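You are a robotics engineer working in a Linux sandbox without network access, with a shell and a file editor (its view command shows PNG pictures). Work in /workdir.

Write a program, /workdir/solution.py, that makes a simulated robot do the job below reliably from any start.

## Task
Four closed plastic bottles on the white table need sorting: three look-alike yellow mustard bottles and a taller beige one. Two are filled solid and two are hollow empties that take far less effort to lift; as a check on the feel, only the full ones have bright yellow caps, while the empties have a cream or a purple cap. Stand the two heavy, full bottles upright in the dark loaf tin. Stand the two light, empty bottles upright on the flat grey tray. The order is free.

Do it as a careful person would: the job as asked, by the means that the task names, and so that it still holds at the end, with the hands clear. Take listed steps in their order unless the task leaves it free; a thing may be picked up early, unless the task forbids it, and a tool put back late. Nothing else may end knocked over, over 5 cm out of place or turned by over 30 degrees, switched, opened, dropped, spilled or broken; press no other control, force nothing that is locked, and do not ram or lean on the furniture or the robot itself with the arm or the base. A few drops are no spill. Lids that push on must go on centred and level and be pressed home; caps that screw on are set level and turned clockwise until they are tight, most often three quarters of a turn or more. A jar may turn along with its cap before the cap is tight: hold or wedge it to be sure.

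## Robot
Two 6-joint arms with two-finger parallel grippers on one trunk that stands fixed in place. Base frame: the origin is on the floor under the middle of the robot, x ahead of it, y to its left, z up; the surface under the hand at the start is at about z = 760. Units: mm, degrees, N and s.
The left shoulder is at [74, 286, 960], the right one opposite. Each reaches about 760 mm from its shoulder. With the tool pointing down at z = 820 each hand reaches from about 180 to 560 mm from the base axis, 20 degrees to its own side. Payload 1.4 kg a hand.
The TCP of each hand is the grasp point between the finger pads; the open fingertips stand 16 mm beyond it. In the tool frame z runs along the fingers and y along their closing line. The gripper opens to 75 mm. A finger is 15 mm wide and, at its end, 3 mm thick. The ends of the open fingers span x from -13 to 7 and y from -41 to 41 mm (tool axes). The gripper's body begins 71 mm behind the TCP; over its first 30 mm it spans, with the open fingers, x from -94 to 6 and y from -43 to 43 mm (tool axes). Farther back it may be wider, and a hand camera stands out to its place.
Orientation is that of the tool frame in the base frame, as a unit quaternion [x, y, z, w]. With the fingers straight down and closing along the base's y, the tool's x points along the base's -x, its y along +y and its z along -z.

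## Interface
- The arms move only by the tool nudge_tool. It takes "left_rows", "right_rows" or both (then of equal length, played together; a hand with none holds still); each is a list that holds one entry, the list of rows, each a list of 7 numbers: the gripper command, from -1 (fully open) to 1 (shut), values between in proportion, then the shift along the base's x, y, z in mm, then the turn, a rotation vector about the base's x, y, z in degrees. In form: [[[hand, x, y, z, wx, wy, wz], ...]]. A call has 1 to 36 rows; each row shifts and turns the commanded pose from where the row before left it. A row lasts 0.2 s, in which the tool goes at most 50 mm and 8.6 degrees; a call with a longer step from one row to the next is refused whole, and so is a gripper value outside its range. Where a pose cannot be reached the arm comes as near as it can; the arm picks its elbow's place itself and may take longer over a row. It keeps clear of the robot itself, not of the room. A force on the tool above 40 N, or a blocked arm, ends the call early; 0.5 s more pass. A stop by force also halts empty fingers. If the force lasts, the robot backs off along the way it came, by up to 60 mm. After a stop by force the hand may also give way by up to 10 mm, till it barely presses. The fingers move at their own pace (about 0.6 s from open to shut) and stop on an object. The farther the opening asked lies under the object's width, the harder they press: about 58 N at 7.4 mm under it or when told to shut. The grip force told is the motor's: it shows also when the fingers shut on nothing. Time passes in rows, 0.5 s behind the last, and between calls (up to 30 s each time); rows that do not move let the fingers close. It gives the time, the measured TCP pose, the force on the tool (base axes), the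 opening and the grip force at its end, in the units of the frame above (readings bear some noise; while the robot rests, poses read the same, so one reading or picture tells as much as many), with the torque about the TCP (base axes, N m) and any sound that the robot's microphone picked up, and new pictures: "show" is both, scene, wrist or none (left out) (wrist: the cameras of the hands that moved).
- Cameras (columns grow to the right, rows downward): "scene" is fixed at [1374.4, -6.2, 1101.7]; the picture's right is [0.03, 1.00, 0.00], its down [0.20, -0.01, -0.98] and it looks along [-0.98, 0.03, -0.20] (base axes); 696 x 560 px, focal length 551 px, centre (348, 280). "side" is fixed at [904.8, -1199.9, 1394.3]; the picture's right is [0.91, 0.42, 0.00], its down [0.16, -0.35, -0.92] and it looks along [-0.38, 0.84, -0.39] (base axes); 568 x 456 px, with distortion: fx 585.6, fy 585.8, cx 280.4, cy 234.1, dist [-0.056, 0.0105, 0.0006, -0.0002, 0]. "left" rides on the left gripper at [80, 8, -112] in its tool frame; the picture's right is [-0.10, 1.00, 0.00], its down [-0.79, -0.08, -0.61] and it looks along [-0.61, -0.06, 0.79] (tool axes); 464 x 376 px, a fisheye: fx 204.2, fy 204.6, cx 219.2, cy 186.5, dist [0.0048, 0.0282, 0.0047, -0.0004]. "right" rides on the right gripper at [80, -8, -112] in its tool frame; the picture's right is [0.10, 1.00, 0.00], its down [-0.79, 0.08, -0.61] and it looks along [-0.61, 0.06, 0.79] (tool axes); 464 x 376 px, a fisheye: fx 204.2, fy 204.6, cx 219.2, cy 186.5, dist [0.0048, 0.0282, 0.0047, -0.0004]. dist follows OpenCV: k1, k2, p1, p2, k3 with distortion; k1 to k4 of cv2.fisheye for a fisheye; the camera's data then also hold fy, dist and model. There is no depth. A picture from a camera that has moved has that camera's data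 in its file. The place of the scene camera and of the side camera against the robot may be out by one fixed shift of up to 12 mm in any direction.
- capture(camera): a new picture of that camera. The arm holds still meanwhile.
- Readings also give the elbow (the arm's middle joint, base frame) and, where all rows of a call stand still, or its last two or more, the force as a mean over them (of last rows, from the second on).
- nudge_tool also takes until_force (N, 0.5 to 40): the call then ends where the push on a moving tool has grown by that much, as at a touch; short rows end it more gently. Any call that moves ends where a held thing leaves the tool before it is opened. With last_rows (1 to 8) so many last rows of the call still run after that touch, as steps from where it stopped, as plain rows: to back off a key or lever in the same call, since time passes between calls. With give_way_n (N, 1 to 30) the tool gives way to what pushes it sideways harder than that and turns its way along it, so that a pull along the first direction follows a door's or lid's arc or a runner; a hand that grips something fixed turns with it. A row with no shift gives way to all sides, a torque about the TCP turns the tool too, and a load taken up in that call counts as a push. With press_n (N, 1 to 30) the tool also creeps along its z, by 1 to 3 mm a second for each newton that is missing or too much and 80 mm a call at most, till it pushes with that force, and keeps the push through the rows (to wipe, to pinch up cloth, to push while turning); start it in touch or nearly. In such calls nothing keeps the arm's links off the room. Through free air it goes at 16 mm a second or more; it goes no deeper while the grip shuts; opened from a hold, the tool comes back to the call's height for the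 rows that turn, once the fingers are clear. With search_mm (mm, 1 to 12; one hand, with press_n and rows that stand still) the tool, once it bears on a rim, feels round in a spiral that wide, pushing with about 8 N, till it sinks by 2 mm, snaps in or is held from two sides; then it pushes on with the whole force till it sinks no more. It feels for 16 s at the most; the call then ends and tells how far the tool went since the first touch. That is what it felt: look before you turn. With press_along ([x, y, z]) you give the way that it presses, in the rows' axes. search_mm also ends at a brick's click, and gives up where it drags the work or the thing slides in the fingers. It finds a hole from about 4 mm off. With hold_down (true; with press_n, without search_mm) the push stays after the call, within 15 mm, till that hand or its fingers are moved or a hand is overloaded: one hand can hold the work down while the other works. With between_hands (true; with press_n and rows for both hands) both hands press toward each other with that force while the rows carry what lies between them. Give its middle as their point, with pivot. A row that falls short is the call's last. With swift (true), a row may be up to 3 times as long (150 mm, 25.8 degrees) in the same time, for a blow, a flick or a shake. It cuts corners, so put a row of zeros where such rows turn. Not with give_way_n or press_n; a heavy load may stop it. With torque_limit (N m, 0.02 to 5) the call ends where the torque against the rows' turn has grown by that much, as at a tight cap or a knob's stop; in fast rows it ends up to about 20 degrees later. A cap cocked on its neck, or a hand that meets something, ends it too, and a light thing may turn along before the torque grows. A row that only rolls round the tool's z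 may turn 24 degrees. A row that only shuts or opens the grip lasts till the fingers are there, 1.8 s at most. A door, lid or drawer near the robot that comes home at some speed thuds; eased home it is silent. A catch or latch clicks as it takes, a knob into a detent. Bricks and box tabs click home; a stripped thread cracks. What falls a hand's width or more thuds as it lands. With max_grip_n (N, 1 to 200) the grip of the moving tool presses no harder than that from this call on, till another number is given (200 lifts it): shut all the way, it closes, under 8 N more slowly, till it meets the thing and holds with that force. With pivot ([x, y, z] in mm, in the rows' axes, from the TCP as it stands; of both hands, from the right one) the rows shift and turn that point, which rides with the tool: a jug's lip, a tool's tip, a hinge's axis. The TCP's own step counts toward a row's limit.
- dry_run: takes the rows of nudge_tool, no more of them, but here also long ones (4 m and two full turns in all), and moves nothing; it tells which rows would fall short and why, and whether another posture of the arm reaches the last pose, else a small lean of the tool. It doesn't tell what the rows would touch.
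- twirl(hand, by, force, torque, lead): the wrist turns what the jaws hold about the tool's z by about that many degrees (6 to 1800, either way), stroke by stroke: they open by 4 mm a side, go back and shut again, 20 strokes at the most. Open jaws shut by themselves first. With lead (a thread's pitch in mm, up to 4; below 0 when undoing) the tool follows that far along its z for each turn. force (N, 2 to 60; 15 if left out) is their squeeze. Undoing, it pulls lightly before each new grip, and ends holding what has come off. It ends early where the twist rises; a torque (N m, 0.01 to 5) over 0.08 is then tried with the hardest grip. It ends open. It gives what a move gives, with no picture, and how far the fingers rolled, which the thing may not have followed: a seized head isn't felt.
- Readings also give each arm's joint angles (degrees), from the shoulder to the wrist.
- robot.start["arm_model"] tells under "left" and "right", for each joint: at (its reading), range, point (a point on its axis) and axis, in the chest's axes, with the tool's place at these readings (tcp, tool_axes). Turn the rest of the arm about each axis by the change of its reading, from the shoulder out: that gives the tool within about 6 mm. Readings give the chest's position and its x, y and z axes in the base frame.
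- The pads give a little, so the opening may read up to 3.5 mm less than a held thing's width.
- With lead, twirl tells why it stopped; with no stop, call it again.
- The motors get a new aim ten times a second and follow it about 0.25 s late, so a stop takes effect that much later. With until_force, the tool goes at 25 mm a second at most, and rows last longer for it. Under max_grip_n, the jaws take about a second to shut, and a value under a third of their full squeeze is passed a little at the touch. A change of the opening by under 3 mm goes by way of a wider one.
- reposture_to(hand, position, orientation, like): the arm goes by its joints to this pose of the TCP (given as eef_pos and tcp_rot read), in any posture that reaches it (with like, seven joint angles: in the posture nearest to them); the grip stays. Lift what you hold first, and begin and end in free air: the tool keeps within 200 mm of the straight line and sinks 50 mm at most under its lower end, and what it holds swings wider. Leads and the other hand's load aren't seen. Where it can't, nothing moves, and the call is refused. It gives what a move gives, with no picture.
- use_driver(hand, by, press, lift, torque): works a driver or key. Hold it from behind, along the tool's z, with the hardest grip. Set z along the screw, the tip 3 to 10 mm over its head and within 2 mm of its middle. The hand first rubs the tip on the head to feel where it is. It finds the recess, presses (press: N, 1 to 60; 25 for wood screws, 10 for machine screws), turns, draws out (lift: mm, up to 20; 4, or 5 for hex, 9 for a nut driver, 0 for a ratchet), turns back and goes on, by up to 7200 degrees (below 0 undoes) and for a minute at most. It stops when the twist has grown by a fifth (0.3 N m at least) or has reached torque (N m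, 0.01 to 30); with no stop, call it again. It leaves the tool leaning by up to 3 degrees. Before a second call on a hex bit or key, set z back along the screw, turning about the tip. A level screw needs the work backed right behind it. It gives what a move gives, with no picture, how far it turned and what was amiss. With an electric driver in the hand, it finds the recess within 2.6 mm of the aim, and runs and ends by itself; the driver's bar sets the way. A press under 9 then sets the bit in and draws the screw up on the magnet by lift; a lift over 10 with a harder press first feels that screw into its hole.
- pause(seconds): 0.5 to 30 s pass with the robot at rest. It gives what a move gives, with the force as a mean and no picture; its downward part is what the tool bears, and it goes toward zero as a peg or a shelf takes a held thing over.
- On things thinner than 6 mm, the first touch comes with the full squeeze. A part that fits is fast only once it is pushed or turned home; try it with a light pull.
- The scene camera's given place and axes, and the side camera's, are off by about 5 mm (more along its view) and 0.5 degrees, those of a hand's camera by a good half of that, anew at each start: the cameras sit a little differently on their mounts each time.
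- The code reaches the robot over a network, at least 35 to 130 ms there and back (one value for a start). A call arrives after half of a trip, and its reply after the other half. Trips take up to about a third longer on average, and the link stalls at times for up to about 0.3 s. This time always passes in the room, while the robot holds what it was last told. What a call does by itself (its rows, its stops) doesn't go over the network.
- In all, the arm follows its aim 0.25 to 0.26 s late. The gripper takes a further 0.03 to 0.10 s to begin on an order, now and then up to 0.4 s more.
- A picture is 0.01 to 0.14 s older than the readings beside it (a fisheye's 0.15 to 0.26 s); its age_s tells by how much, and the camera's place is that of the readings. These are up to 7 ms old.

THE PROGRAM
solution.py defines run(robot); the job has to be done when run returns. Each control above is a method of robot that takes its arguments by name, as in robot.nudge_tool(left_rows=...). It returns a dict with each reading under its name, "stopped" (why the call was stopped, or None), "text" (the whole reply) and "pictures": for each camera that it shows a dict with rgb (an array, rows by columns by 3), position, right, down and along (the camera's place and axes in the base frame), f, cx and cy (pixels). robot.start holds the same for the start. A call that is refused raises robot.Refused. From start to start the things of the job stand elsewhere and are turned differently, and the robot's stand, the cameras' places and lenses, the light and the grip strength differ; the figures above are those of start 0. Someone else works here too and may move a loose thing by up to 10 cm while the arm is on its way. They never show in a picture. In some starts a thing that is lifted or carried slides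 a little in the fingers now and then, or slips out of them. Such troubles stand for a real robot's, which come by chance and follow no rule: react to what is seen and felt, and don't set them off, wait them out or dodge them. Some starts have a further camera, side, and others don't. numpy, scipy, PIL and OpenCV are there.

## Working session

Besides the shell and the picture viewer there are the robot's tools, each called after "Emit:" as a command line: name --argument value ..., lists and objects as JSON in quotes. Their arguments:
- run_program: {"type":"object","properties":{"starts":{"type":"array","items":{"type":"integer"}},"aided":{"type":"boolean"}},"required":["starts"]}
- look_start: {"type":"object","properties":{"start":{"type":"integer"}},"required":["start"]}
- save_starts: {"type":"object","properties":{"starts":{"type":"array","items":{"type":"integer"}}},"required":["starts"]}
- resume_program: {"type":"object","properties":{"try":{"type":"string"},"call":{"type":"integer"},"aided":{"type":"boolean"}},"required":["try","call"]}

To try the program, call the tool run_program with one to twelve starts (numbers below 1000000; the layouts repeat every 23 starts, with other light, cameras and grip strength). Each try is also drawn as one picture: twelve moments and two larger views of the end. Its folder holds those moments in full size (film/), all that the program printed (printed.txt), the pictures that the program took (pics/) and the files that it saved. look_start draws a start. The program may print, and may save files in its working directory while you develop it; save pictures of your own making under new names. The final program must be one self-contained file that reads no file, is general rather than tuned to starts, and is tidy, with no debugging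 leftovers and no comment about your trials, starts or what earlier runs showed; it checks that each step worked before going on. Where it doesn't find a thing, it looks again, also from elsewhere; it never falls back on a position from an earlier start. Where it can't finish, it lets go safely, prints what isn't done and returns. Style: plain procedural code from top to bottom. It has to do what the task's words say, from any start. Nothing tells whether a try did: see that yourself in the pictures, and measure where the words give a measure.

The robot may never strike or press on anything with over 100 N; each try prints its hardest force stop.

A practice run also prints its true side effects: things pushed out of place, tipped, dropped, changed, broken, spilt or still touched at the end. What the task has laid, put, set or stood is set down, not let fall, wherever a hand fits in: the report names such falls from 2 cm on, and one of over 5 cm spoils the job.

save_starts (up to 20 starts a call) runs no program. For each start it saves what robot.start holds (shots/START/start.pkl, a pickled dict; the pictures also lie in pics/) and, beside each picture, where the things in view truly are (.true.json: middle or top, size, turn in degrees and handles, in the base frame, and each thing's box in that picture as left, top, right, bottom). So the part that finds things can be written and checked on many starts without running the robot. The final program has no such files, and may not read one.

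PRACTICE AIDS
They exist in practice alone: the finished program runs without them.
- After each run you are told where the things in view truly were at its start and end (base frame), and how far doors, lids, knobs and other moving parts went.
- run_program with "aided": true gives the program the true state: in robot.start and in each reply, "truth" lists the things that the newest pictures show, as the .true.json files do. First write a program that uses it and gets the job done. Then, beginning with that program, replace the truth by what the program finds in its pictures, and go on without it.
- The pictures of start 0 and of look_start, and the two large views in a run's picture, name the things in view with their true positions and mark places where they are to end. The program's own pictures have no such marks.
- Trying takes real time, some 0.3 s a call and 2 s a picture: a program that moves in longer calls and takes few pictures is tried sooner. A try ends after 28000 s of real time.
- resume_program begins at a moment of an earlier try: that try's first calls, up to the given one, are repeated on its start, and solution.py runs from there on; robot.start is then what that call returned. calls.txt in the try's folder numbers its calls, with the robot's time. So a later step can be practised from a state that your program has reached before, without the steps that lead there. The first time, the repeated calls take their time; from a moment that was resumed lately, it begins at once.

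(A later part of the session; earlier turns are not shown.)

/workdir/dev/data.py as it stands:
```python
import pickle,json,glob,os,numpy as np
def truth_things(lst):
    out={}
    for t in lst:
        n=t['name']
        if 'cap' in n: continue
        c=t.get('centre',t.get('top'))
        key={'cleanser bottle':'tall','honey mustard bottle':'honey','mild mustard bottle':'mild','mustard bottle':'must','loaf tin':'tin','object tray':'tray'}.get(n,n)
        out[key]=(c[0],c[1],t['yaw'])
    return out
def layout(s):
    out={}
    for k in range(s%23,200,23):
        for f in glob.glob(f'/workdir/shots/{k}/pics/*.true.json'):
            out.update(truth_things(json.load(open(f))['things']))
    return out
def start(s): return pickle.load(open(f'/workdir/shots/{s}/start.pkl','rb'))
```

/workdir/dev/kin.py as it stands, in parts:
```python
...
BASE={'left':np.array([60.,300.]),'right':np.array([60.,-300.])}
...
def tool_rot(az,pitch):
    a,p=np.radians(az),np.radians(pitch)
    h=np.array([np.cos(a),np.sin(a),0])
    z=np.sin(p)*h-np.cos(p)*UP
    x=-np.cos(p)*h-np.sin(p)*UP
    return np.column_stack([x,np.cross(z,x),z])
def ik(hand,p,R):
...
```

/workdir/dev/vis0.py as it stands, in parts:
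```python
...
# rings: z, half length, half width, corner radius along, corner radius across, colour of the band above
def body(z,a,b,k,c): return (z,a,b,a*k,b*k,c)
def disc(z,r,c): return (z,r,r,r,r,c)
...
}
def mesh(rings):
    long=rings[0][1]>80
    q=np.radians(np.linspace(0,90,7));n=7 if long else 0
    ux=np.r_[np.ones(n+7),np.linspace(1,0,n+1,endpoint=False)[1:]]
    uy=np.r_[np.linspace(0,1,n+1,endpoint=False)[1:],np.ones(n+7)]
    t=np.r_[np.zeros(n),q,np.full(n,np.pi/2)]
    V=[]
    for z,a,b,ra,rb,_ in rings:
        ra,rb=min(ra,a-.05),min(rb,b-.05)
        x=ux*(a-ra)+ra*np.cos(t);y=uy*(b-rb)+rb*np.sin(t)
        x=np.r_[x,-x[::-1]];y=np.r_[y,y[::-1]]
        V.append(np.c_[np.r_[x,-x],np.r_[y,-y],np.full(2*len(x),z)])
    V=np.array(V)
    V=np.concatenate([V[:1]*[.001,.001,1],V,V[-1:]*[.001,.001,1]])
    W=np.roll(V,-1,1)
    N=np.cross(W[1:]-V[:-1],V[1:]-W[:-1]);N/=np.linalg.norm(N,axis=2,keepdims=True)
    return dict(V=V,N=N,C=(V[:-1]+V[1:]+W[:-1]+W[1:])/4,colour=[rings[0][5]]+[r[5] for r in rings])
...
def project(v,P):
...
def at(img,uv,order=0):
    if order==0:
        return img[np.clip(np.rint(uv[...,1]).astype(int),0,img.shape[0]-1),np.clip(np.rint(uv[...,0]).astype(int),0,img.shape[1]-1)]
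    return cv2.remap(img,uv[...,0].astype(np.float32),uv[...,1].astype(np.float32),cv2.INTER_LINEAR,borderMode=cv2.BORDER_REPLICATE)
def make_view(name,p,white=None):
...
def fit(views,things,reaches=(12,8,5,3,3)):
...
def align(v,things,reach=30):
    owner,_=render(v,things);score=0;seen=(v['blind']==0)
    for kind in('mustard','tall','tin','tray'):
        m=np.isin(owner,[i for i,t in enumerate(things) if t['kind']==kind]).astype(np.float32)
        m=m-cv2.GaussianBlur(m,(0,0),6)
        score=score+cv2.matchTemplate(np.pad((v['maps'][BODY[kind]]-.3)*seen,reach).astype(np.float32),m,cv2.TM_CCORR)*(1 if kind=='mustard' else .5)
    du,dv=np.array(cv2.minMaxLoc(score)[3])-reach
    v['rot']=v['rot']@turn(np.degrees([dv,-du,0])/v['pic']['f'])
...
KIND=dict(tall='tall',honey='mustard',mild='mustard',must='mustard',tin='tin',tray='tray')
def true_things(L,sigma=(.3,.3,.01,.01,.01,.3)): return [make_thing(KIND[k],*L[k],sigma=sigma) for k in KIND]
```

View /workdir/view/a.jpg

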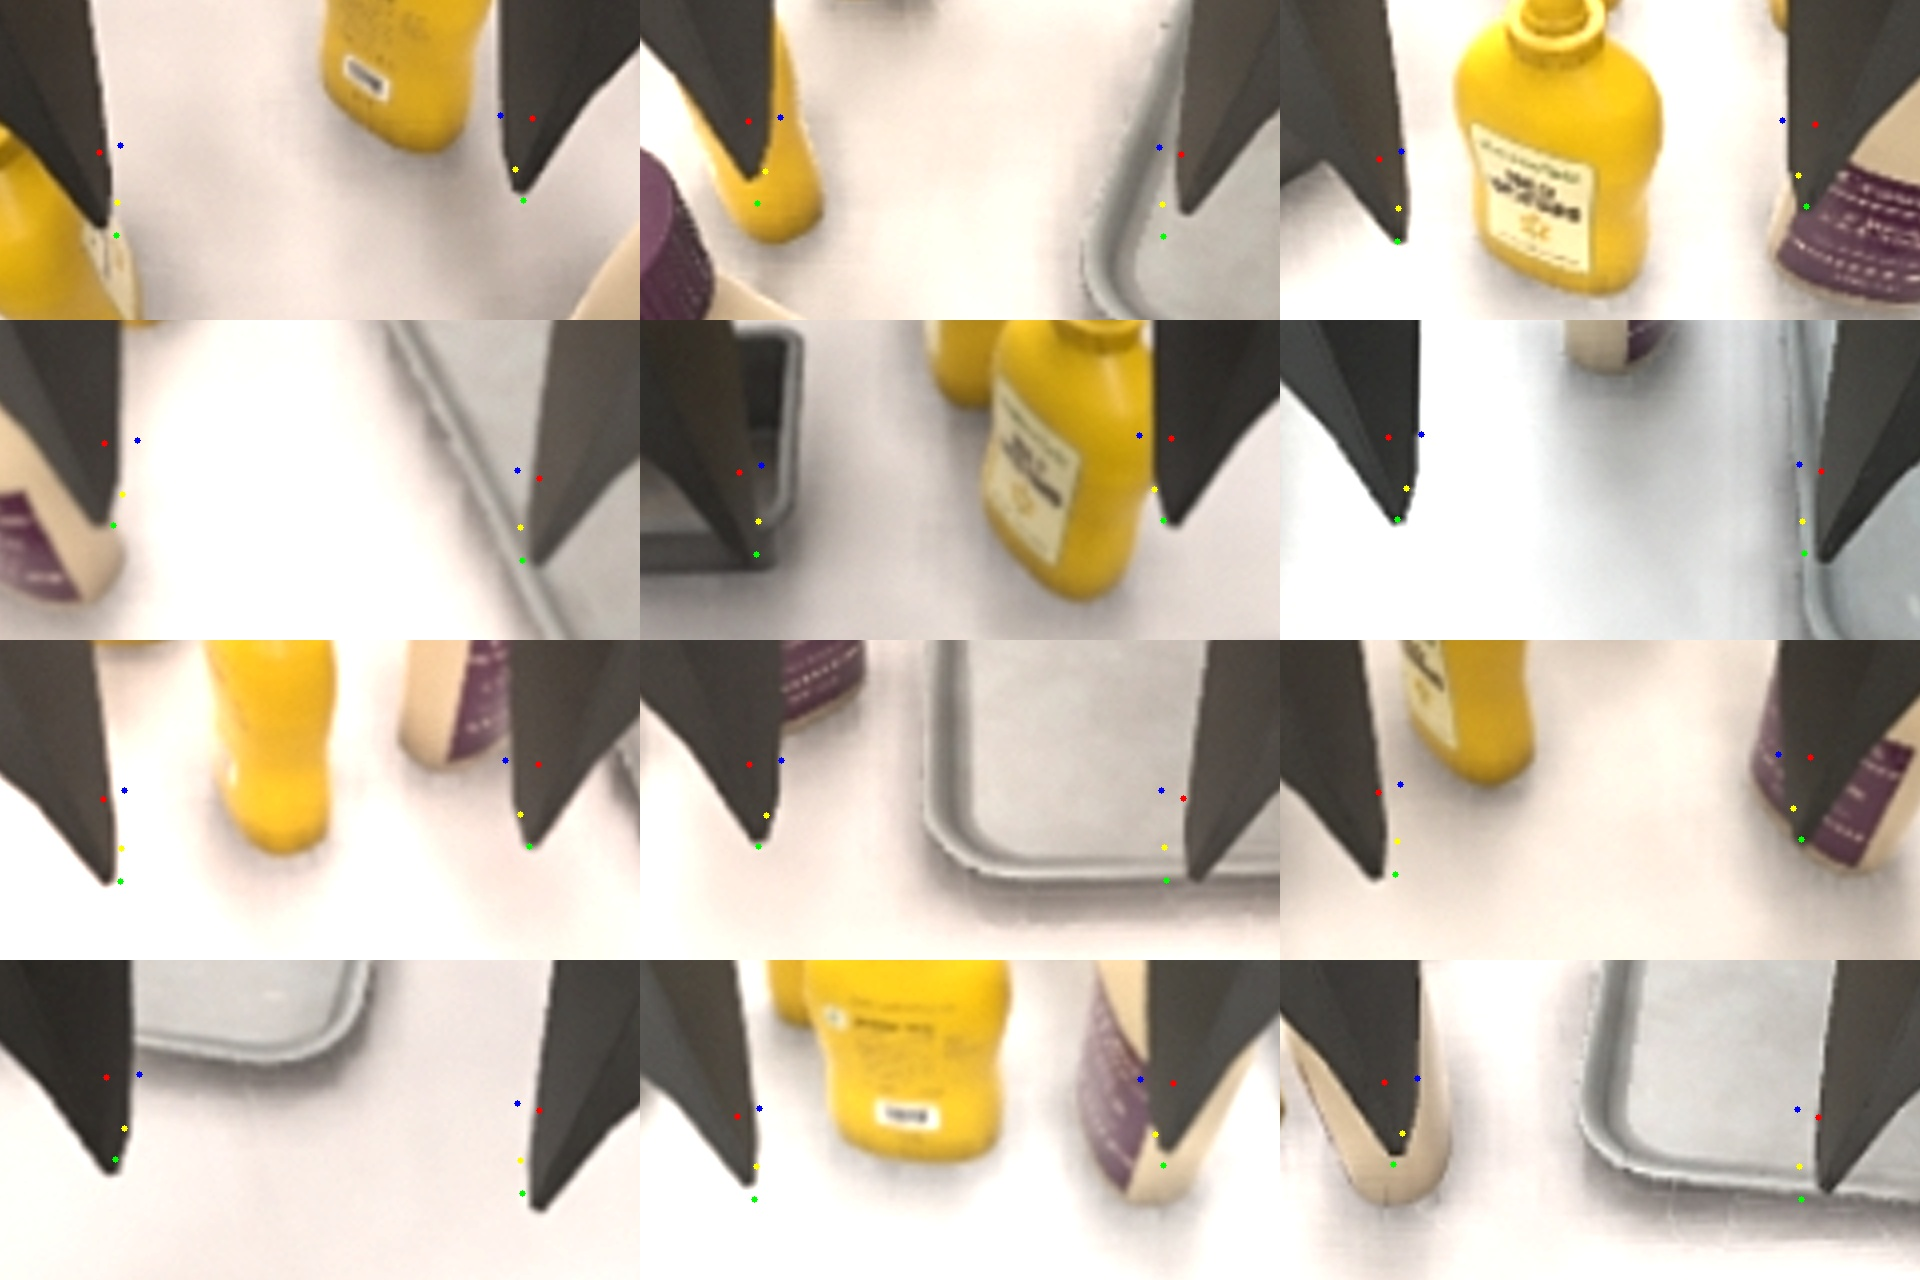

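```bash
cd /workdir/dev && python3 - <<'E'
import re
s=open('vis0.py').read()
a=s.index("def body(");b=s.index("def mesh(")
s=s[:a]+'''def oval(z,a,b,c): return (z,a,b,a*.76,b*.76,c)
def disc(z,r,c): return (z,r,r,r,r,c)
def box(z,a,b,r,c): return (z,a,b,r,r,c)
SHAPES={
 'mustard':[oval(0,41,23.6,'yellow'),oval(4,44.2,26.2,'yellow'),oval(14,45,26.2,'yellow'),oval(35,44,25.5,'yellow'),oval(55,41.4,24.3,'yellow'),oval(70,41,24,'yellow'),oval(88,43.3,25.5,'yellow'),oval(108,45,26.4,'yellow'),oval(125,42.3,25.3,'yellow'),oval(136,36.4,22.1,'yellow'),oval(144,25.6,18.1,'yellow'),disc(150,17,'cap'),disc(151,18.7,'cap'),disc(163.5,18.7,'cap'),disc(164.5,13,'cap'),disc(170,11.3,'cap'),disc(186,4.5,'cap')],
 'tall':[oval(0,44,26.5,'beige'),oval(5,48.7,29.7,'beige'),oval(40,48.8,29.6,'beige'),oval(80,49.2,30.1,'beige'),oval(115,49.1,30.5,'beige'),oval(130,46.1,28.5,'beige'),oval(160,35.8,22.7,'beige'),oval(190,26,17.2,'beige'),disc(218,16,'beige'),disc(223,16.4,'purple'),disc(224,19,'purple'),disc(246,19,'purple')],
 'tin':[box(0,103,43,9,'dark'),box(5,108,48,11,'dark'),box(35,112.5,52.3,11,'dark'),box(66,117,57,11,'dark'),box(67,124.5,65,17,'dark'),box(70,125,65,17,'dark'),box(70,116,56,11,'dark'),box(35,110,50,11,'dark'),box(4,103,43,9,'dark')],
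 'tray':[box(0,166,122,38,'grey'),box(18,178,133,48,'grey'),box(21,180,135,50,'grey'),box(22,173,128,45,'grey'),box(4,162,117,38,'grey')],
}
'''+s[b:]
open('vis0.py','w').write(s)
E
cat > exp2_body.py <<'E'
import pickle
LOG=[]
def run(robot):
    S=dict(r=robot.start)
    L={}
    for t in robot.start['truth']:
        key={'cleanser bottle':'tall','honey mustard bottle':'honey','mild mustard bottle':'mild','mustard bottle':'must','loaf tin':'tin','object tray':'tray'}.get(t['name'])
        if key: L[key]=(*t.get('centre',t.get('top'))[:2],t['yaw'])
    T=true_things(L);TH=dict(zip(KIND,T))
    err={h:[np.zeros(3),np.eye(3)] for h in BASE};grip={h:-1. for h in BASE};mount={}
    def read(h): return np.array(S['r'][h+'_eef_pos']),Rot.from_quat(S['r'][h+'_tcp_rot']).as_matrix()
    def true(h):
        p,R=read(h);return p+err[h][0],err[h][1]@R
    def call(tag,h,rows,**kw):
        r=S['r']=robot.nudge_tool(**{h+'_rows':[rows]},**kw);LOG.append((tag,h,r))
        print(f"{tag:10s}",h,'t',r['time'],'p',r[h+'_eef_pos'],'F',r[h+'_contact_force'],'mF',r.get(h+'_mean force'),'T',r[h+'_torque'],'op',r[h+'_opening'],r[h+'_finger_force'],r['stopped'],[l for l in r['text'].split('\n') if 'reach' in l or 'sound' in l])
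        return r
    def go(tag,h,p,R,step=25,**kw):
        p0,R0=true(h);w=Rot.from_matrix(R@R0.T).as_rotvec(degrees=True)
        n=int(max(1,np.ceil(np.linalg.norm(p-p0)/step),np.ceil(np.linalg.norm(w)/6)))
        return call(tag,h,[[grip[h]]+((p-p0)/n).tolist()+(w/n).tolist()]*n+[[grip[h],0,0,0,0,0,0]]*2,**kw)
    def fingers(tag,h,g,**kw):
        grip[h]=g;return call(tag,h,[[g,0,0,0,0,0,0]]*3,**kw)
    for h in BASE:
        v=make_view(h,robot.start['pictures'][h]);p,R=read(h);mount[h]=[(v['pos']-p)@R,R.T@v['rot']]
    def look(h,big=False):
        r=robot.capture(camera=h);LOG.append(('look',h,r));p,R=read(h)
        v=make_view(h,r['pictures'][h]);pt,Rt=true(h);v['pos']=pt+Rt@mount[h][0];v['rot']=Rt@mount[h][1]
        if big: align(v,T)
        e=fit([v],T);Rt=v['rot']@mount[h][1].T;err[h]=[v['pos']-Rt@mount[h][0]-p,Rt@R.T]
        print('   look',err[h][0].round(1),Rot.from_matrix(err[h][1]).as_rotvec(degrees=True).round(1),'true',true(h)[0].round(1),v['spread'].round(1),round(e,2))
    for h,name,pitch,top in(('left','mild',40,0),('right','tall',55,73)):
        b=TH[name];d=b['pos'][:2]-BASE[h];az=np.degrees(np.arctan2(d[1],d[0]));R=tool_rot(az,pitch)
        go('up',h,true(h)[0]+[30,0,70],tool_rot(0,25));look(h,True)
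        def tcp(tipz,fw=4):
            return b['pos']+[0,0,tipz+top]+fw*np.array([np.cos(np.radians(az)),np.sin(np.radians(az)),0])-R@[7,0,16]
        go('pre',h,tcp(230),R);look(h)
        go('pre',h,tcp(195),R);look(h)
        for z in(170,160,151):
            for k in range(2):
                go('down',h,tcp(z),R);look(h);print('   miss',(true(h)[0]-tcp(z)).round(1),Rot.from_matrix(true(h)[1]@R.T).as_rotvec(degrees=True).round(1))
            fingers('close',h,1.,show='both');print([ (t['name'],t['centre'],t['tilt']) for t in S['r']['truth'] if 'bottle' in t['name']])
            if z!=151: fingers('open',h,-1.)
        g=grip[h]
        def weigh(tag):
            for dz in(10,10,-10,-10,10):
                call(tag+str(dz),h,[[grip[h],0,0,dz/2,0,0,0]]*2+[[grip[h],0,0,0,0,0,0]]*3)
        call('lift',h,[[g,0,0,10,0,0,0]]*5+[[g,0,0,0,0,0,0]]*3,show='both')
        print([ (t['name'],t['centre'],t['tilt'],t['yaw']) for t in S['r']['truth'] if 'bottle' in t['name']])
        weigh('w')
        for k in range(8):
            call('lower',h,[[g,0,0,-5,0,0,0]]*2+[[g,0,0,0,0,0,0]]*2)
        fingers('open',h,-1.,show='scene');print([ (t['name'],t['centre'],t['tilt'],t['yaw']) for t in S['r']['truth'] if 'bottle' in t['name']])
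        call('lift',h,[[-1,0,0,10,0,0,0]]*7+[[-1,0,0,0,0,0,0]]*3)
        weigh('e')
        go('away',h,true(h)[0]+[0,0,60],R)
        go('away',h,np.array([350,BASE[h][1],1120]),tool_rot(0,30))
    pickle.dump(LOG,open('log.pkl','wb'))
E
sed '/^if __name__/,$d' kin.py | cat - vis0.py exp2_body.py > ../solution.py
```

```text
(no output)
```

Emit:
run_program --starts '[2]' --aided true

```text
start 2: the program ran to its end; ended at 121 s after 92 calls; force stops 0; side effects: none; picture: runs/005_start2/film.png
truly, at the start (base frame, mm): cleanser bottle middle [407.0, 2.0, 881.0], turned -109.0 degrees; object tray middle [536.0, -329.0, 771.0], turned 23.0 degrees; mild mustard bottle middle [428.0, 158.0, 840.0], turned -117.0 degrees; mustard bottle middle [633.0, 148.0, 840.0], turned 34.0 degrees; honey mustard bottle middle [608.0, -16.0, 840.0], turned 170.0 degrees; nozzle cap middle [428.0, 158.0, 929.0], turned -117.0 degrees; cleanser cap middle [407.0, 2.0, 995.0], turned -109.0 degrees; nozzle cap middle [633.0, 148.0, 929.0], turned 34.0 degrees; nozzle cap middle [608.0, -16.0, 929.0], turned 170.0 degrees; loaf tin middle [561.0, 367.0, 795.0], turned 38.0 degrees
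truly, at the end (base frame, mm): cleanser bottle middle [413.0, 7.0, 881.0], turned -110.0 degrees; object tray middle [536.0, -329.0, 771.0], turned 23.0 degrees; mild mustard bottle middle [401.0, 166.0, 840.0], turned -117.0 degrees; loaf tin top [561.0, 367.0, 764.0], turned 38.0 degrees; mustard bottle middle [633.0, 148.0, 840.0], turned 34.0 degrees; honey mustard bottle middle [608.0, -16.0, 840.0], turned 170.0 degrees; nozzle cap middle [401.0, 166.0, 929.0], turned -116.0 degrees; cleanser cap middle [413.0, 7.0, 995.0], turned -110.0 degrees; nozzle cap middle [633.0, 148.0, 929.0], turned 34.0 degrees; loaf tin middle [561.0, 367.0, 795.0], turned 38.0 degrees; nozzle cap middle [608.0, -16.0, 929.0], turned 170.0 degrees
ght t 95.8 p [398.9, -1.9, 1031.2] F [1.6, 0.8, 0.9] mF [2.22, 2.19, 1.41] T [-0.02, 0.07, -0.01] op 36.3 57.6 None []
lower      right t 97.2 p [398.4, -2.3, 1023.0] F [1.0, 1.6, 0.8] mF [1.23, 1.7, 1.07] T [-0.04, 0.06, 0.01] op 36.3 58.1 None []
lower      right t 98.5 p [398.2, -1.8, 1016.0] F [-0.5, 0.0, 0.7] mF [0.59, 0.02, 1.26] T [0.0, 0.07, -0.04] op 36.3 57.7 None []
lower      right t 99.9 p [397.7, -2.2, 1007.5] F [-0.7, 0.4, 0.7] mF [-0.26, -0.28, 1.49] T [-0.04, 0.08, 0.01] op 36.3 57.6 None []
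lower      right t 101.3 p [400.5, 0.2, 1003.6] F [-1.6, -0.9, 1.8] mF [0.07, -0.17, 3.16] T [-0.12, 0.17, -0.01] op 36.3 57.9 None []
lower      right t 102.7 p [402.7, 2.2, 1003.4] F [1.2, 0.5, 7.2] mF [0.76, 0.49, 6.53] T [-0.4, 0.45, 0.02] op 36.3 57.7 None []
lower      right t 104.0 p [405.8, 3.5, 1002.7] F [-0.6, -0.6, 7.9] mF [-1.01, -0.03, 8.44] T [-0.4, 0.45, -0.02] op 36.3 58.2 None []
open       right t 105.5 p [405.9, 3.8, 1004.2] F [0.2, 0.7, -0.3] mF [0.48, 0.64, 0.81] T [-0.02, 0.03, -0.01] op 75.1 0.0 None ["right hand out of reach, approached as far as the arm can: row 1 (row 1: the arm can't take that pose from this posture; short by 0.0 mm and 4.0 degrees)"]
[('cleanser bottle', [413.0, 7.0, 881.0], 0, -110.0), ('mild mustard bottle', [401.0, 166.0, 840.0], 0, -117.0), ('mustard bottle', [633.0, 148.0, 840.0], 0, 34.0), ('honey mustard bottle', [608.0, -16.0, 840.0], 0, 170.0)]
lift       right t 108.0 p [400.5, -0.0, 1039.0] F [1.0, -0.6, -1.7] mF [0.46, -0.28, -2.51] T [0.05, -0.05, 0.0] op 75.1 0.1 None []
e10        right t 109.6 p [401.3, 0.2, 1049.4] F [0.0, 0.4, -2.6] mF [-0.25, -0.73, -3.39] T [0.05, -0.03, 0.01] op 75.1 0.0 None []
e10        right t 111.2 p [401.4, -0.1, 1058.9] F [-0.3, 0.3, -2.4] mF [-0.26, -0.38, -3.11] T [0.04, 0.0, 0.05] op 75.1 0.0 None []
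e-10       right t 112.8 p [401.6, 0.6, 1056.2] F [1.8, 2.0, 1.5] mF [2.12, 1.71, 1.64] T [-0.02, 0.05, 0.01] op 75.1 0.1 None []
e-10       right t 114.4 p [401.4, -0.3, 1046.9] F [1.3, 2.0, 2.2] mF [2.27, 1.97, 2.04] T [-0.05, 0.07, -0.01] op 75.1 0.1 None []
e10        right t 115.9 p [400.7, -0.0, 1049.5] F [0.0, -1.3, -2.3] mF [-0.28, -0.67, -2.6] T [0.01, -0.04, 0.0] op 75.1 0.1 None []
away       right t 117.5 p [399.9, -1.7, 1116.1] F [-3.3, -2.1, -3.4] mF [-3.92, -3.54, -4.58] T [-0.01, -0.06, 0.03] op 75.1 0.1 None []
away       right t 121.1 p [346.1, -296.8, 1122.8] F [-1.8, 0.2, -3.4] mF [-2.81, 0.11, -4.09] T [-0.03, -0.07, -0.02] op 75.1 0.1 None []
```

```bash
cd /workdir; sed -E 's/ None \[\]//; s/F \[[^]]*\] mF/mF/; s/(left|right) t [0-9.]+ //' runs/005_start2/printed.txt | cut -c1-230 | head -92
```

```text
up         p [325.4, 156.5, 1079.8] mF [0.08, 1.5, -2.25] T [0.02, 0.01, -0.04] op 75.0 0.1
   look [-7.  -4.5 10. ] [-2.3 -1.5  1.4] true [ 318.4  152.  1089.8] [1.2 1.3 1.3 0.1 0.2 0.2] 0.23
pre        p [432.5, 163.1, 1005.8] mF [-0.32, -0.87, 1.76] T [0.04, 0.03, 0.05] op 75.0 0.1
   look [-10.1  -0.1  11. ] [-2.2 -1.3  0.6] true [ 422.4  163.  1016.8] [0.6 0.6 0.7 0.1 0.1 0.1] 0.26
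pre        p [439.9, 158.3, 961.1] mF [0.7, 0.0, 2.11] T [0.02, 0.05, 0.01] op 75.0 0.1
   look [-9.   1.5 10.6] [-2.1 -1.4  0.9] true [430.9 159.8 971.7] [0.5 0.5 0.5 0.1 0.1 0.1] 0.26
down       p [436.8, 158.1, 936.5] mF [0.8, 0.17, 2.23] T [0.02, 0.05, 0.01] op 75.0 0.1
   look [-8.8  2.4 10.6] [-2.1 -1.4  1. ] true [428.  160.5 947.1] [0.5 0.5 0.5 0.1 0.1 0.1] 0.28
   miss [0.8 2.2 0.4] [ 0.2 -0.1  0.2]
down       p [435.5, 155.9, 934.9] mF [-2.59, 1.14, 0.34] T [0.03, 0.03, -0.01] op 75.0 0.0
   look [-8.9  2.4 10.5] [-2.1 -1.4  0.9] true [426.6 158.3 945.4] [0.5 0.5 0.6 0.1 0.1 0.1] 0.29
   miss [-0.5 -0.1 -1.4] [-0.2  0.3 -0.2]
close      p [442.6, 153.2, 939.8] mF [0.5, 0.83, 1.21] T [0.0, -0.04, 0.0] op 0.0 42.0
[('cleanser bottle', [407.0, 2.0, 881.0], 0), ('mild mustard bottle', [427.0, 158.0, 840.0], 0), ('mustard bottle', [633.0, 148.0, 840.0], 0), ('honey mustard bottle', [608.0, -16.0, 840.0], 0)]
open       p [437.6, 154.5, 936.5] mF [-0.34, 0.88, 0.58] T [-0.04, -0.07, 0.0] op 74.8 0.1
down       p [433.5, 155.8, 925.8] mF [0.98, -0.56, 2.32] T [-0.01, 0.1, 0.02] op 74.8 0.1
   look [-8.4  2.4 10.3] [-2.2 -1.4  0.8] true [425.1 158.2 936.1] [0.5 0.5 0.6 0.1 0.1 0.1] 0.29
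   miss [-1.9 -0.2 -0.6] [-0.   0.7 -0.4]
down       p [435.1, 155.9, 925.9] mF [0.89, -0.16, 1.34] T [0.01, 0.03, 0.01] op 74.8 0.0
   look [-8.6  2.1 10.4] [-2.2 -1.4  0.7] true [426.5 158.  936.3] [0.5 0.5 0.6 0.1 0.1 0.1] 0.29
   miss [-0.5 -0.3 -0.5] [ 0.   0.2 -0. ]
close      p [435.5, 155.4, 925.6] mF [0.74, 0.29, 1.57] T [-0.05, 0.02, -0.04] op 34.7 58.1
[('cleanser bottle', [407.0, 2.0, 881.0], 0), ('mild mustard bottle', [427.0, 157.0, 840.0], 0), ('mustard bottle', [633.0, 148.0, 840.0], 0), ('honey mustard bottle', [608.0, -16.0, 840.0], 0)]
open       p [435.5, 155.4, 925.6] mF [-0.35, 0.52, 0.46] T [0.02, -0.03, -0.01] op 74.3 0.1
down       p [434.6, 155.8, 919.7] mF [-0.23, 0.12, 2.14] T [-0.01, 0.05, -0.04] op 74.3 0.1
   look [-8.5  2.5 10.1] [-2.3 -1.5  0.8] true [426.1 158.3 929.8] [0.5 0.5 0.6 0.1 0.1 0.1] 0.3
   miss [-1.  -0.1  2.1] [-0.1  0.   0.1]
down       p [435.6, 156.0, 915.5] mF [1.55, -0.71, 2.03] T [0.02, 0.05, 0.03] op 74.3 0.0
   look [-8.9  1.7 10.1] [-2.2 -1.4  0.6] true [426.7 157.7 925.6] [0.5 0.5 0.6 0.1 0.1 0.1] 0.3
   miss [-0.3 -0.7 -2.1] [-0.1 -0.1 -0.2]
close      p [437.4, 156.2, 916.3] mF [-0.58, 0.06, 0.82] T [0.15, -0.03, 0.03] op 34.8 58.0
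[('cleanser bottle', [407.0, 2.0, 881.0], 0), ('mild mustard bottle', [427.0, 157.0, 840.0], 0), ('mustard bottle', [633.0, 148.0, 840.0], 0), ('honey mustard bottle', [608.0, -16.0, 840.0], 0)]
lift       p [421.8, 162.4, 938.4] mF [-0.21, 0.4, -7.81] T [0.02, -0.17, 0.0] op 34.8 57.5
[('cleanser bottle', [407.0, 2.0, 881.0], 0, -109.0), ('mild mustard bottle', [404.0, 166.0, 861.0], 6, -116.0), ('mustard bottle', [633.0, 148.0, 840.0], 0, 34.0), ('honey mustard bottle', [608.0, -16.0, 840.0], 0, 170.0)]
w10        p [422.8, 162.2, 947.6] mF [0.1, 0.0, -7.59] T [0.01, -0.12, -0.01] op 34.8 57.6
w10        p [423.6, 162.2, 956.9] mF [-1.11, 0.14, -7.37] T [0.0, -0.12, -0.01] op 34.8 57.5
w-10       p [425.3, 161.5, 955.0] mF [2.93, -1.29, -2.38] T [0.05, -0.01, -0.01] op 34.8 57.9
w-10       p [424.0, 162.0, 946.1] mF [1.88, -0.68, -1.84] T [0.04, 0.0, -0.01] op 34.8 57.7
w10        p [421.5, 162.6, 947.1] mF [-1.35, 0.86, -7.19] T [0.01, -0.11, -0.01] op 34.8 57.6
lower      p [424.0, 162.3, 945.0] mF [2.7, -0.87, -2.14] T [0.05, 0.0, 0.01] op 34.8 56.9
lower      p [423.1, 162.4, 937.4] mF [0.71, -0.19, -1.98] T [0.02, 0.02, 0.0] op 34.8 57.4
lower      p [423.0, 162.5, 929.4] mF [0.05, -0.35, -1.32] T [0.04, 0.02, 0.0] op 34.8 57.1
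lower      p [422.4, 162.8, 919.5] mF [0.07, -0.23, -1.75] T [0.02, 0.03, -0.01] op 34.8 57.2
lower      p [425.3, 161.2, 917.9] mF [1.49, -0.79, 3.88] T [0.16, 0.3, 0.06] op 34.8 57.0
lower      p [431.7, 157.9, 918.0] mF [-0.01, -0.35, 5.41] T [0.18, 0.24, 0.02] op 34.8 57.3
lower      p [438.9, 155.0, 917.2] mF [-1.49, 0.59, 6.88] T [0.14, 0.26, 0.05] op 35.1 57.1
lower      p [448.3, 150.8, 916.0] mF [-1.15, 0.27, 7.82] T [0.08, 0.25, 0.02] op 35.1 56.6
open       p [440.0, 154.4, 899.8] mF [-1.43, 0.59, 2.52] T [-0.1, -0.07, 0.04] op 74.8 0.0
[('cleanser bottle', [407.0, 2.0, 881.0], 0, -109.0), ('mild mustard bottle', [401.0, 166.0, 840.0], 0, -117.0), ('mustard bottle', [633.0, 148.0, 840.0], 0, 34.0), ('honey mustard bottle', [608.0, -16.0, 840.0], 0, 170.0)]
lift       p [435.4, 156.8, 955.3] mF [-0.89, 0.19, -2.9] T [-0.02, -0.07, 0.01] op 74.8 0.0
e10        p [435.3, 156.7, 965.8] mF [-0.79, 0.59, -2.81] T [-0.05, -0.05, 0.04] op 74.8 0.1
e10        p [434.9, 156.8, 975.1] mF [-1.13, 0.4, -3.24] T [-0.01, -0.05, 0.0] op 74.8 0.0
e-10       p [435.8, 156.9, 971.1] mF [2.77, -1.13, 1.38] T [0.06, 0.02, -0.02] op 74.8 0.1
e-10       p [435.5, 156.1, 962.9] mF [1.74, -0.6, 1.87] T [0.05, 0.07, -0.02] op 74.8 0.0
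e10        p [434.9, 156.7, 967.1] mF [-1.38, 0.96, -2.51] T [0.0, -0.01, -0.02] op 74.8 0.1
away       p [436.6, 156.3, 1025.3] mF [-1.16, 0.49, -2.53] T [-0.02, -0.02, 0.0] op 74.8 0.0
away       p [359.4, 298.3, 1112.8] mF [-1.73, -0.41, -3.72] T [0.0, -0.06, 0.05] op 74.8 0.0
up         p [327.2, -147.4, 1082.0] mF [2.28, 0.31, 0.65] T [-0.01, 0.07, 0.06] op 74.7 0.0
   look [ 3.8 -4.4 -2.1] [-0.6  0.9 -0.8] true [ 331.  -151.8 1079.9] [1.6 1.4 1.6 0.1 0.2 0.1] 0.27
pre        p [400.3, -0.0, 1089.4] mF [0.72, -0.17, 2.38] T [-0.01, 0.01, 0.0] op 74.7 0.1
   look [ 3.9 -2.  -2.1] [-1.1  1.5 -0.7] true [ 404.2   -2.  1087.3] [0.9 1.2 1.6 0.2 0.3 0.2] 0.27
pre        p [399.5, 0.7, 1042.3] mF [2.1, 1.61, 1.58] T [-0.01, 0.02, -0.02] op 74.7 0.1
   look [ 3.7 -2.  -1.6] [-1.2  1.5 -0.5] true [ 403.2   -1.3 1040.7] [1.  1.3 1.  0.2 0.2 0.2] 0.32
down       p [397.7, 2.0, 1022.7] mF [1.21, 0.63, 2.67] T [-0.01, 0.06, 0.02] op 74.7 0.0
   look [ 3.6 -2.4 -3.8] [-1.   1.4 -0.4] true [ 4.0130e+02 -4.0000e-01  1.0189e+03] [1.1 1.2 0.6 0.2 0.2 0.2] 0.31
   miss [-1.9  0.9  1. ] [ 0.2 -0.3  0.5]
down       p [398.5, 1.4, 1020.5] mF [-0.68, -0.33, 1.75] T [-0.04, 0.04, -0.02] op 74.7 0.1
   look [ 2.8 -2.  -4.3] [-1.1  1.2 -0.3] true [ 4.0130e+02 -6.0000e-01  1.0162e+03] [1.1 1.2 0.7 0.2 0.2 0.2] 0.32
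   miss [-1.9  0.8 -1.7] [ 0.  -0.3  0.6]
close      p [399.0, 1.6, 1019.4] mF [-0.83, -0.64, 1.08] T [-0.08, 0.08, 0.02] op 36.2 57.9
[('cleanser bottle', [406.0, 3.0, 882.0], 0), ('mild mustard bottle', [401.0, 166.0, 840.0], 0), ('mustard bottle', [633.0, 148.0, 840.0], 0), ('honey mustard bottle', [608.0, -16.0, 840.0], 0)]
open       p [398.9, 1.7, 1019.3] mF [-0.45, -0.57, 0.8] T [0.02, 0.0, -0.03] op 74.9 0.0
down       p [400.8, 1.6, 1014.6] mF [0.08, 0.48, 2.82] T [-0.02, 0.01, 0.08] op 74.9 0.0
   look [ 3.  -0.7 -2.6] [-1.2  1.6 -0.3] true [4.038e+02 9.000e-01 1.012e+03] [1.3 1.3 1.3 0.2 0.3 0.2] 0.28
   miss [0.6 2.2 4.1] [0.1 0.2 0.1]
down       p [400.1, -0.1, 1008.0] mF [1.34, 1.47, 2.09] T [-0.04, 0.12, 0.02] op 74.9 0.1
   look [ 3.  -0.8 -2.6] [-1.   1.7 -0.3] true [ 4.0310e+02 -9.0000e-01  1.0054e+03] [1.3 1.5 1.5 0.2 0.3 0.2] 0.29
   miss [-0.1  0.4 -2.5] [-0.   0.3  0.1]
close      p [399.9, -0.8, 1006.0] mF [0.76, 1.05, 1.63] T [-0.09, 0.11, -0.05] op 36.1 57.4
[('cleanser bottle', [407.0, 2.0, 881.0], 0), ('mild mustard bottle', [401.0, 166.0, 840.0], 0), ('mustard bottle', [633.0, 148.0, 840.0], 0), ('honey mustard bottle', [608.0, -16.0, 840.0], 0)]
open       p [400.0, -0.9, 1006.0] mF [-0.11, 0.37, 0.36] T [-0.01, 0.0, -0.05] op 75.1 0.0
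down       p [400.1, -0.3, 1004.3] mF [0.82, 0.52, 2.35] T [-0.01, 0.05, 0.01] op 75.1 0.1
   look [ 3.3 -1.9 -3.6] [-1.   1.5 -0.3] true [ 403.4   -2.2 1000.7] [1.3 1.6 1.6 0.2 0.3 0.2] 0.28
   miss [ 0.3 -0.9  1.8] [ 0.  -0.3 -0.1]
down       p [400.1, 0.2, 1003.6] mF [-0.85, -1.08, 1.06] T [-0.02, 0.02, 0.03] op 75.1 0.2
   look [ 3.8 -2.  -3.2] [-1.   1.4 -0.3] true [ 403.9   -1.8 1000.4] [1.2 1.5 1.5 0.2 0.3 0.2] 0.29
   miss [ 0.7 -0.5  1.5] [ 0.1 -0.3 -0.1]
close      p [400.6, 0.2, 1003.6] mF [-0.19, -0.1, 2.24] T [-0.13, 0.18, 0.0] op 36.3 58.1
[('cleanser bottle', [407.0, 2.0, 882.0], 0), ('mild mustard bottle', [401.0, 166.0, 840.0], 0), ('mustard bottle', [633.0, 148.0, 840.0], 0), ('honey mustard bottle', [608.0, -16.0, 840.0], 0)]
lift       p [399.4, -1.9, 1034.8] mF [-0.06, -0.42, -3.72] T [0.04, -0.04, 0.03] op 36.3 58.2
[('cleanser bottle', [401.0, -3.0, 911.0], 3, -109.0), ('mild mustard bottle', [401.0, 166.0, 840.0], 0, -117.0), ('mustard bottle', [633.0, 148.0, 840.0], 0, 34.0), ('honey mustard bottle', [608.0, -16.0, 840.0], 0, 170.0)]
w10        p [399.6, -1.4, 1044.9] mF [0.07, 0.05, -3.21] T [0.0, -0.03, 0.04] op 36.3 58.1
```

```bash
cd /workdir; python3 - <<'E'
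import pickle,cv2,numpy as np
L=pickle.load(open('runs/005_start2/log.pkl','rb'))
A=[];B=[]
for tag,h,r in L:
    if tag in('close','lift') and r['pictures']:
        A.append(r['pictures'][h]['rgb'][::-1,::-1,::-1])
        B.append(cv2.resize(r['pictures']['scene']['rgb'][110:360,260:570,::-1],(464,376),interpolation=cv2.INTER_CUBIC))
cv2.imwrite('view/a.jpg',np.vstack([np.hstack(A[1:4]),np.hstack(B[1:4]),np.hstack([A[4],A[7],B[7]])]))
E
```

```text
(no output)
```

View /workdir/view/a.jpg

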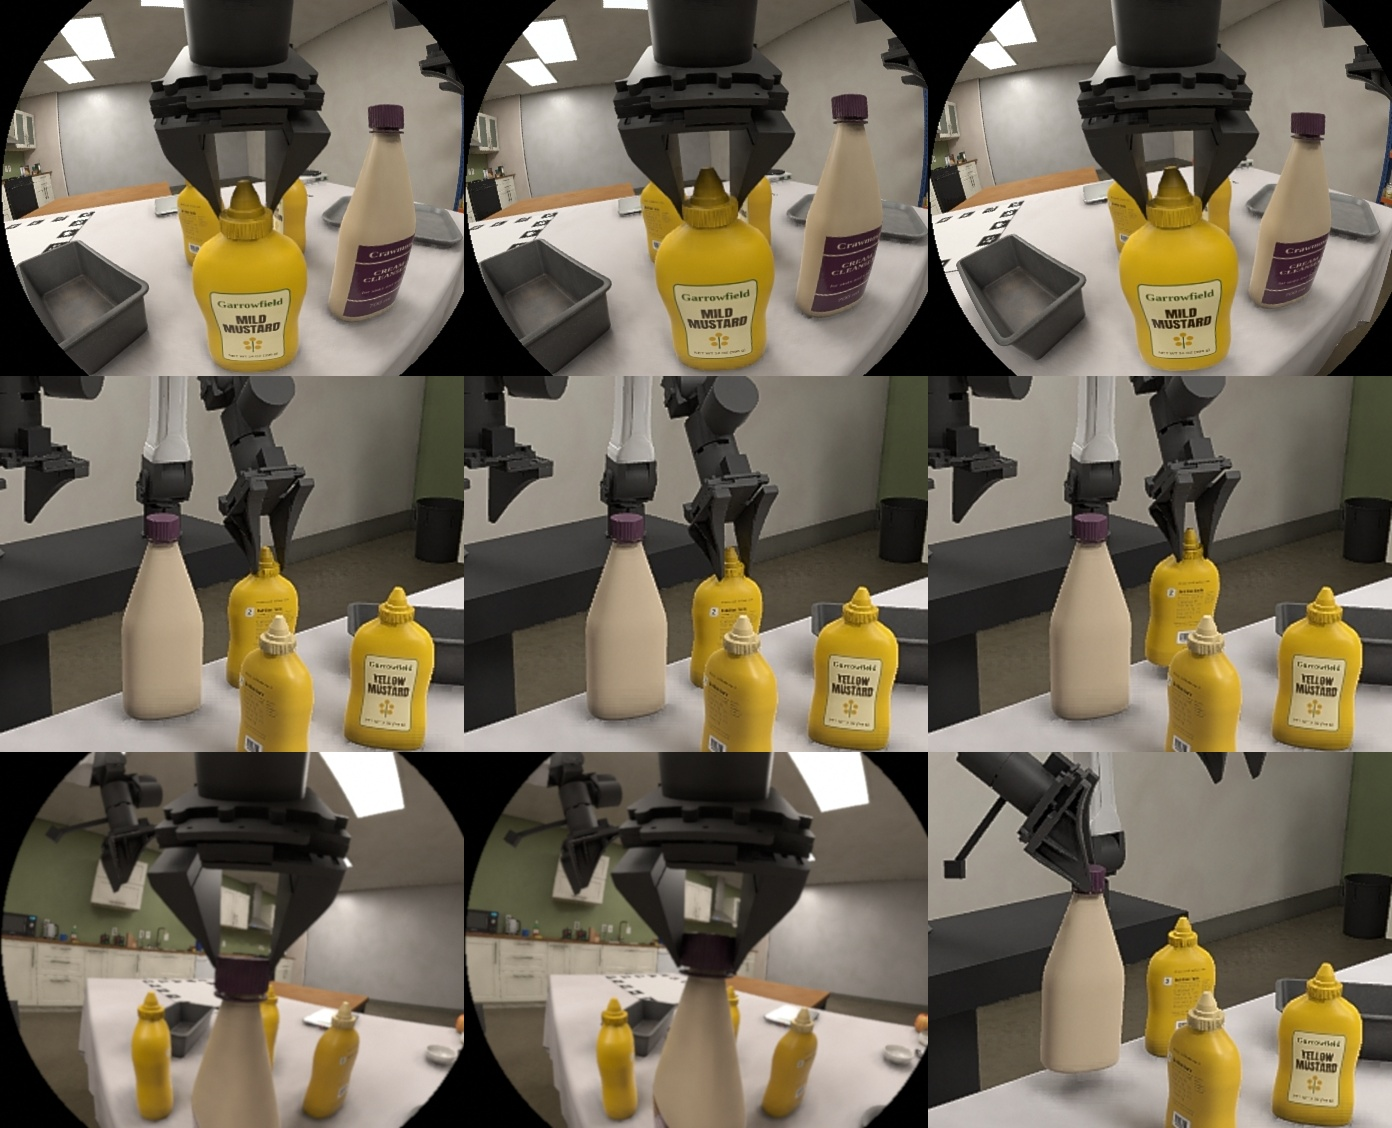

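```bash
cd /workdir/dev && cat > t2.py <<'E'
from kin import *
import pickle
L=pickle.load(open('/workdir/runs/005_start2/log.pkl','rb'))
def pose(r,h): return np.array(r[h+'_eef_pos']),Rot.from_quat(r[h+'_tcp_rot']).as_matrix()
L=[l for l in L if l[0]!='look']
for i,(tag,h,r) in enumerate(L):
    if tag in('lift','w-10','e-10','e10','w10') :
        p0,R0=pose(L[i-1][2],h);dz={'lift':50 if r[h+'_opening']<50 else 70}.get(tag) or int(tag[1:])
        print(tag,h,(ik(h,*pose(r,h))-ik(h,p0+[0,0,dz],R0)).round(2),ik(h,*pose(r,h)).round(0))
E
python3 t2.py | head -14
cat > tips2.py <<'E'
from vis0 import *
from data import *
from scipy.optimize import least_squares
out={'left':[],'right':[]}
for s in sorted(int(x) for x in os.listdir('../shots')):
    d=start(s)
    for h in out:
        v=make_view(h,d['pictures'][h]);R=Rot.from_quat(d[h+'_tcp_rot']).as_matrix();p=np.array(d[h+'_eef_pos'])
        lum=v['img'][:,:,0];res=[]
        for sg in(1,-1):
            u0=project(v,p+R@[7,39.5*sg,16]);g=np.stack(np.meshgrid(np.arange(-12,12,.25),np.arange(-12,16,.25)),-1)+u0
            w=at(lum,g,1);lo,hi=np.percentile(w,5),np.percentile(w,60)
            if np.percentile(w[:12],5)<.7: break
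            m=w<(lo+hi)/2;rows=np.nonzero(m.any(1))[0];top=rows[0]
            res.append([g[top+3][m[top+3],0].mean(),g[top,0,1]]-u0)
        if len(res)==2: out[h].append(np.ravel(res))
for h in out:
    a=np.array(out[h]);print(h,len(a),a.mean(0).round(2),a.std(0).round(2),'sep',(a[:,0]-a[:,2]).mean().round(2),(a[:,0]-a[:,2]).std().round(2))
E
python3 tips2.py
```

```text
lift left [ 0.03  1.82  2.1   1.72 -0.06  0.06] [-22.   6. 111.  30.   1.   2.]
w10 left [ 0.03  0.25 -0.09 -0.16 -0.02  0.03] [-21.   6. 109.  32.   1.   2.]
w10 left [ 0.11  0.17 -0.02 -0.17 -0.17  0.06] [-21.   6. 107.  34.   1.   2.]
w-10 left [-0.06 -0.4  -1.19  0.98  0.15 -0.08] [-21.   6. 108.  33.   1.   2.]
w-10 left [ 0.06 -0.36  0.15  0.19 -0.14  0.02] [-21.   6. 110.  31.   1.   2.]
w10 left [-0.11  0.4   1.35 -0.99  0.15 -0.01] [-21.   6. 109.  32.   1.   2.]
lift left [ 0.12  1.15  1.03  0.14 -0.14  0.15] [-21.   5. 110.  28.   1.   1.]
e10 left [-0.02 -0.03 -0.08  0.11  0.01 -0.02] [-21.   5. 108.  30.   1.   1.]
e10 left [ 0.    0.01  0.1  -0.   -0.02 -0.01] [-21.   5. 106.  33.   1.   1.]
e-10 left [ 0.1  -0.31 -0.87  0.8  -0.08 -0.02] [-21.   5. 107.  31.   1.   1.]
e-10 left [-0.17 -0.32  0.1  -0.12  0.12  0.01] [-21.   5. 109.  29.   1.   1.]
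e10 left [ 0.09  0.28  0.87 -0.79 -0.1   0.03] [-21.   5. 108.  30.   1.   1.]
lift right [-0.18  1.2   1.31 -0.02  0.23 -0.07] [ 41.   2. 105.  18.  -0.  -0.]
w10 right [ 0.07 -0.    0.09 -0.25 -0.12  0.08] [ 41.   2. 103.  20.  -0.  -0.]
left 25 [0.72 0.13  nan 0.58] [4.35 3.44  nan 2.49] sep nan nan
right 16 [-2.48  1.95 -3.22  0.03] [3.59 3.61 4.46 4.18] sep 0.74 3.39/workdir/dev/tips2.py:15: RuntimeWarning: Mean of empty slice.
  res.append([g[top+3][m[top+3],0].mean(),g[top,0,1]]-u0)
numpy/_core/_methods.py:144: RuntimeWarning: invalid value encountered in scalar divide
  ret = ret.dtype.type(ret / rcount)
```

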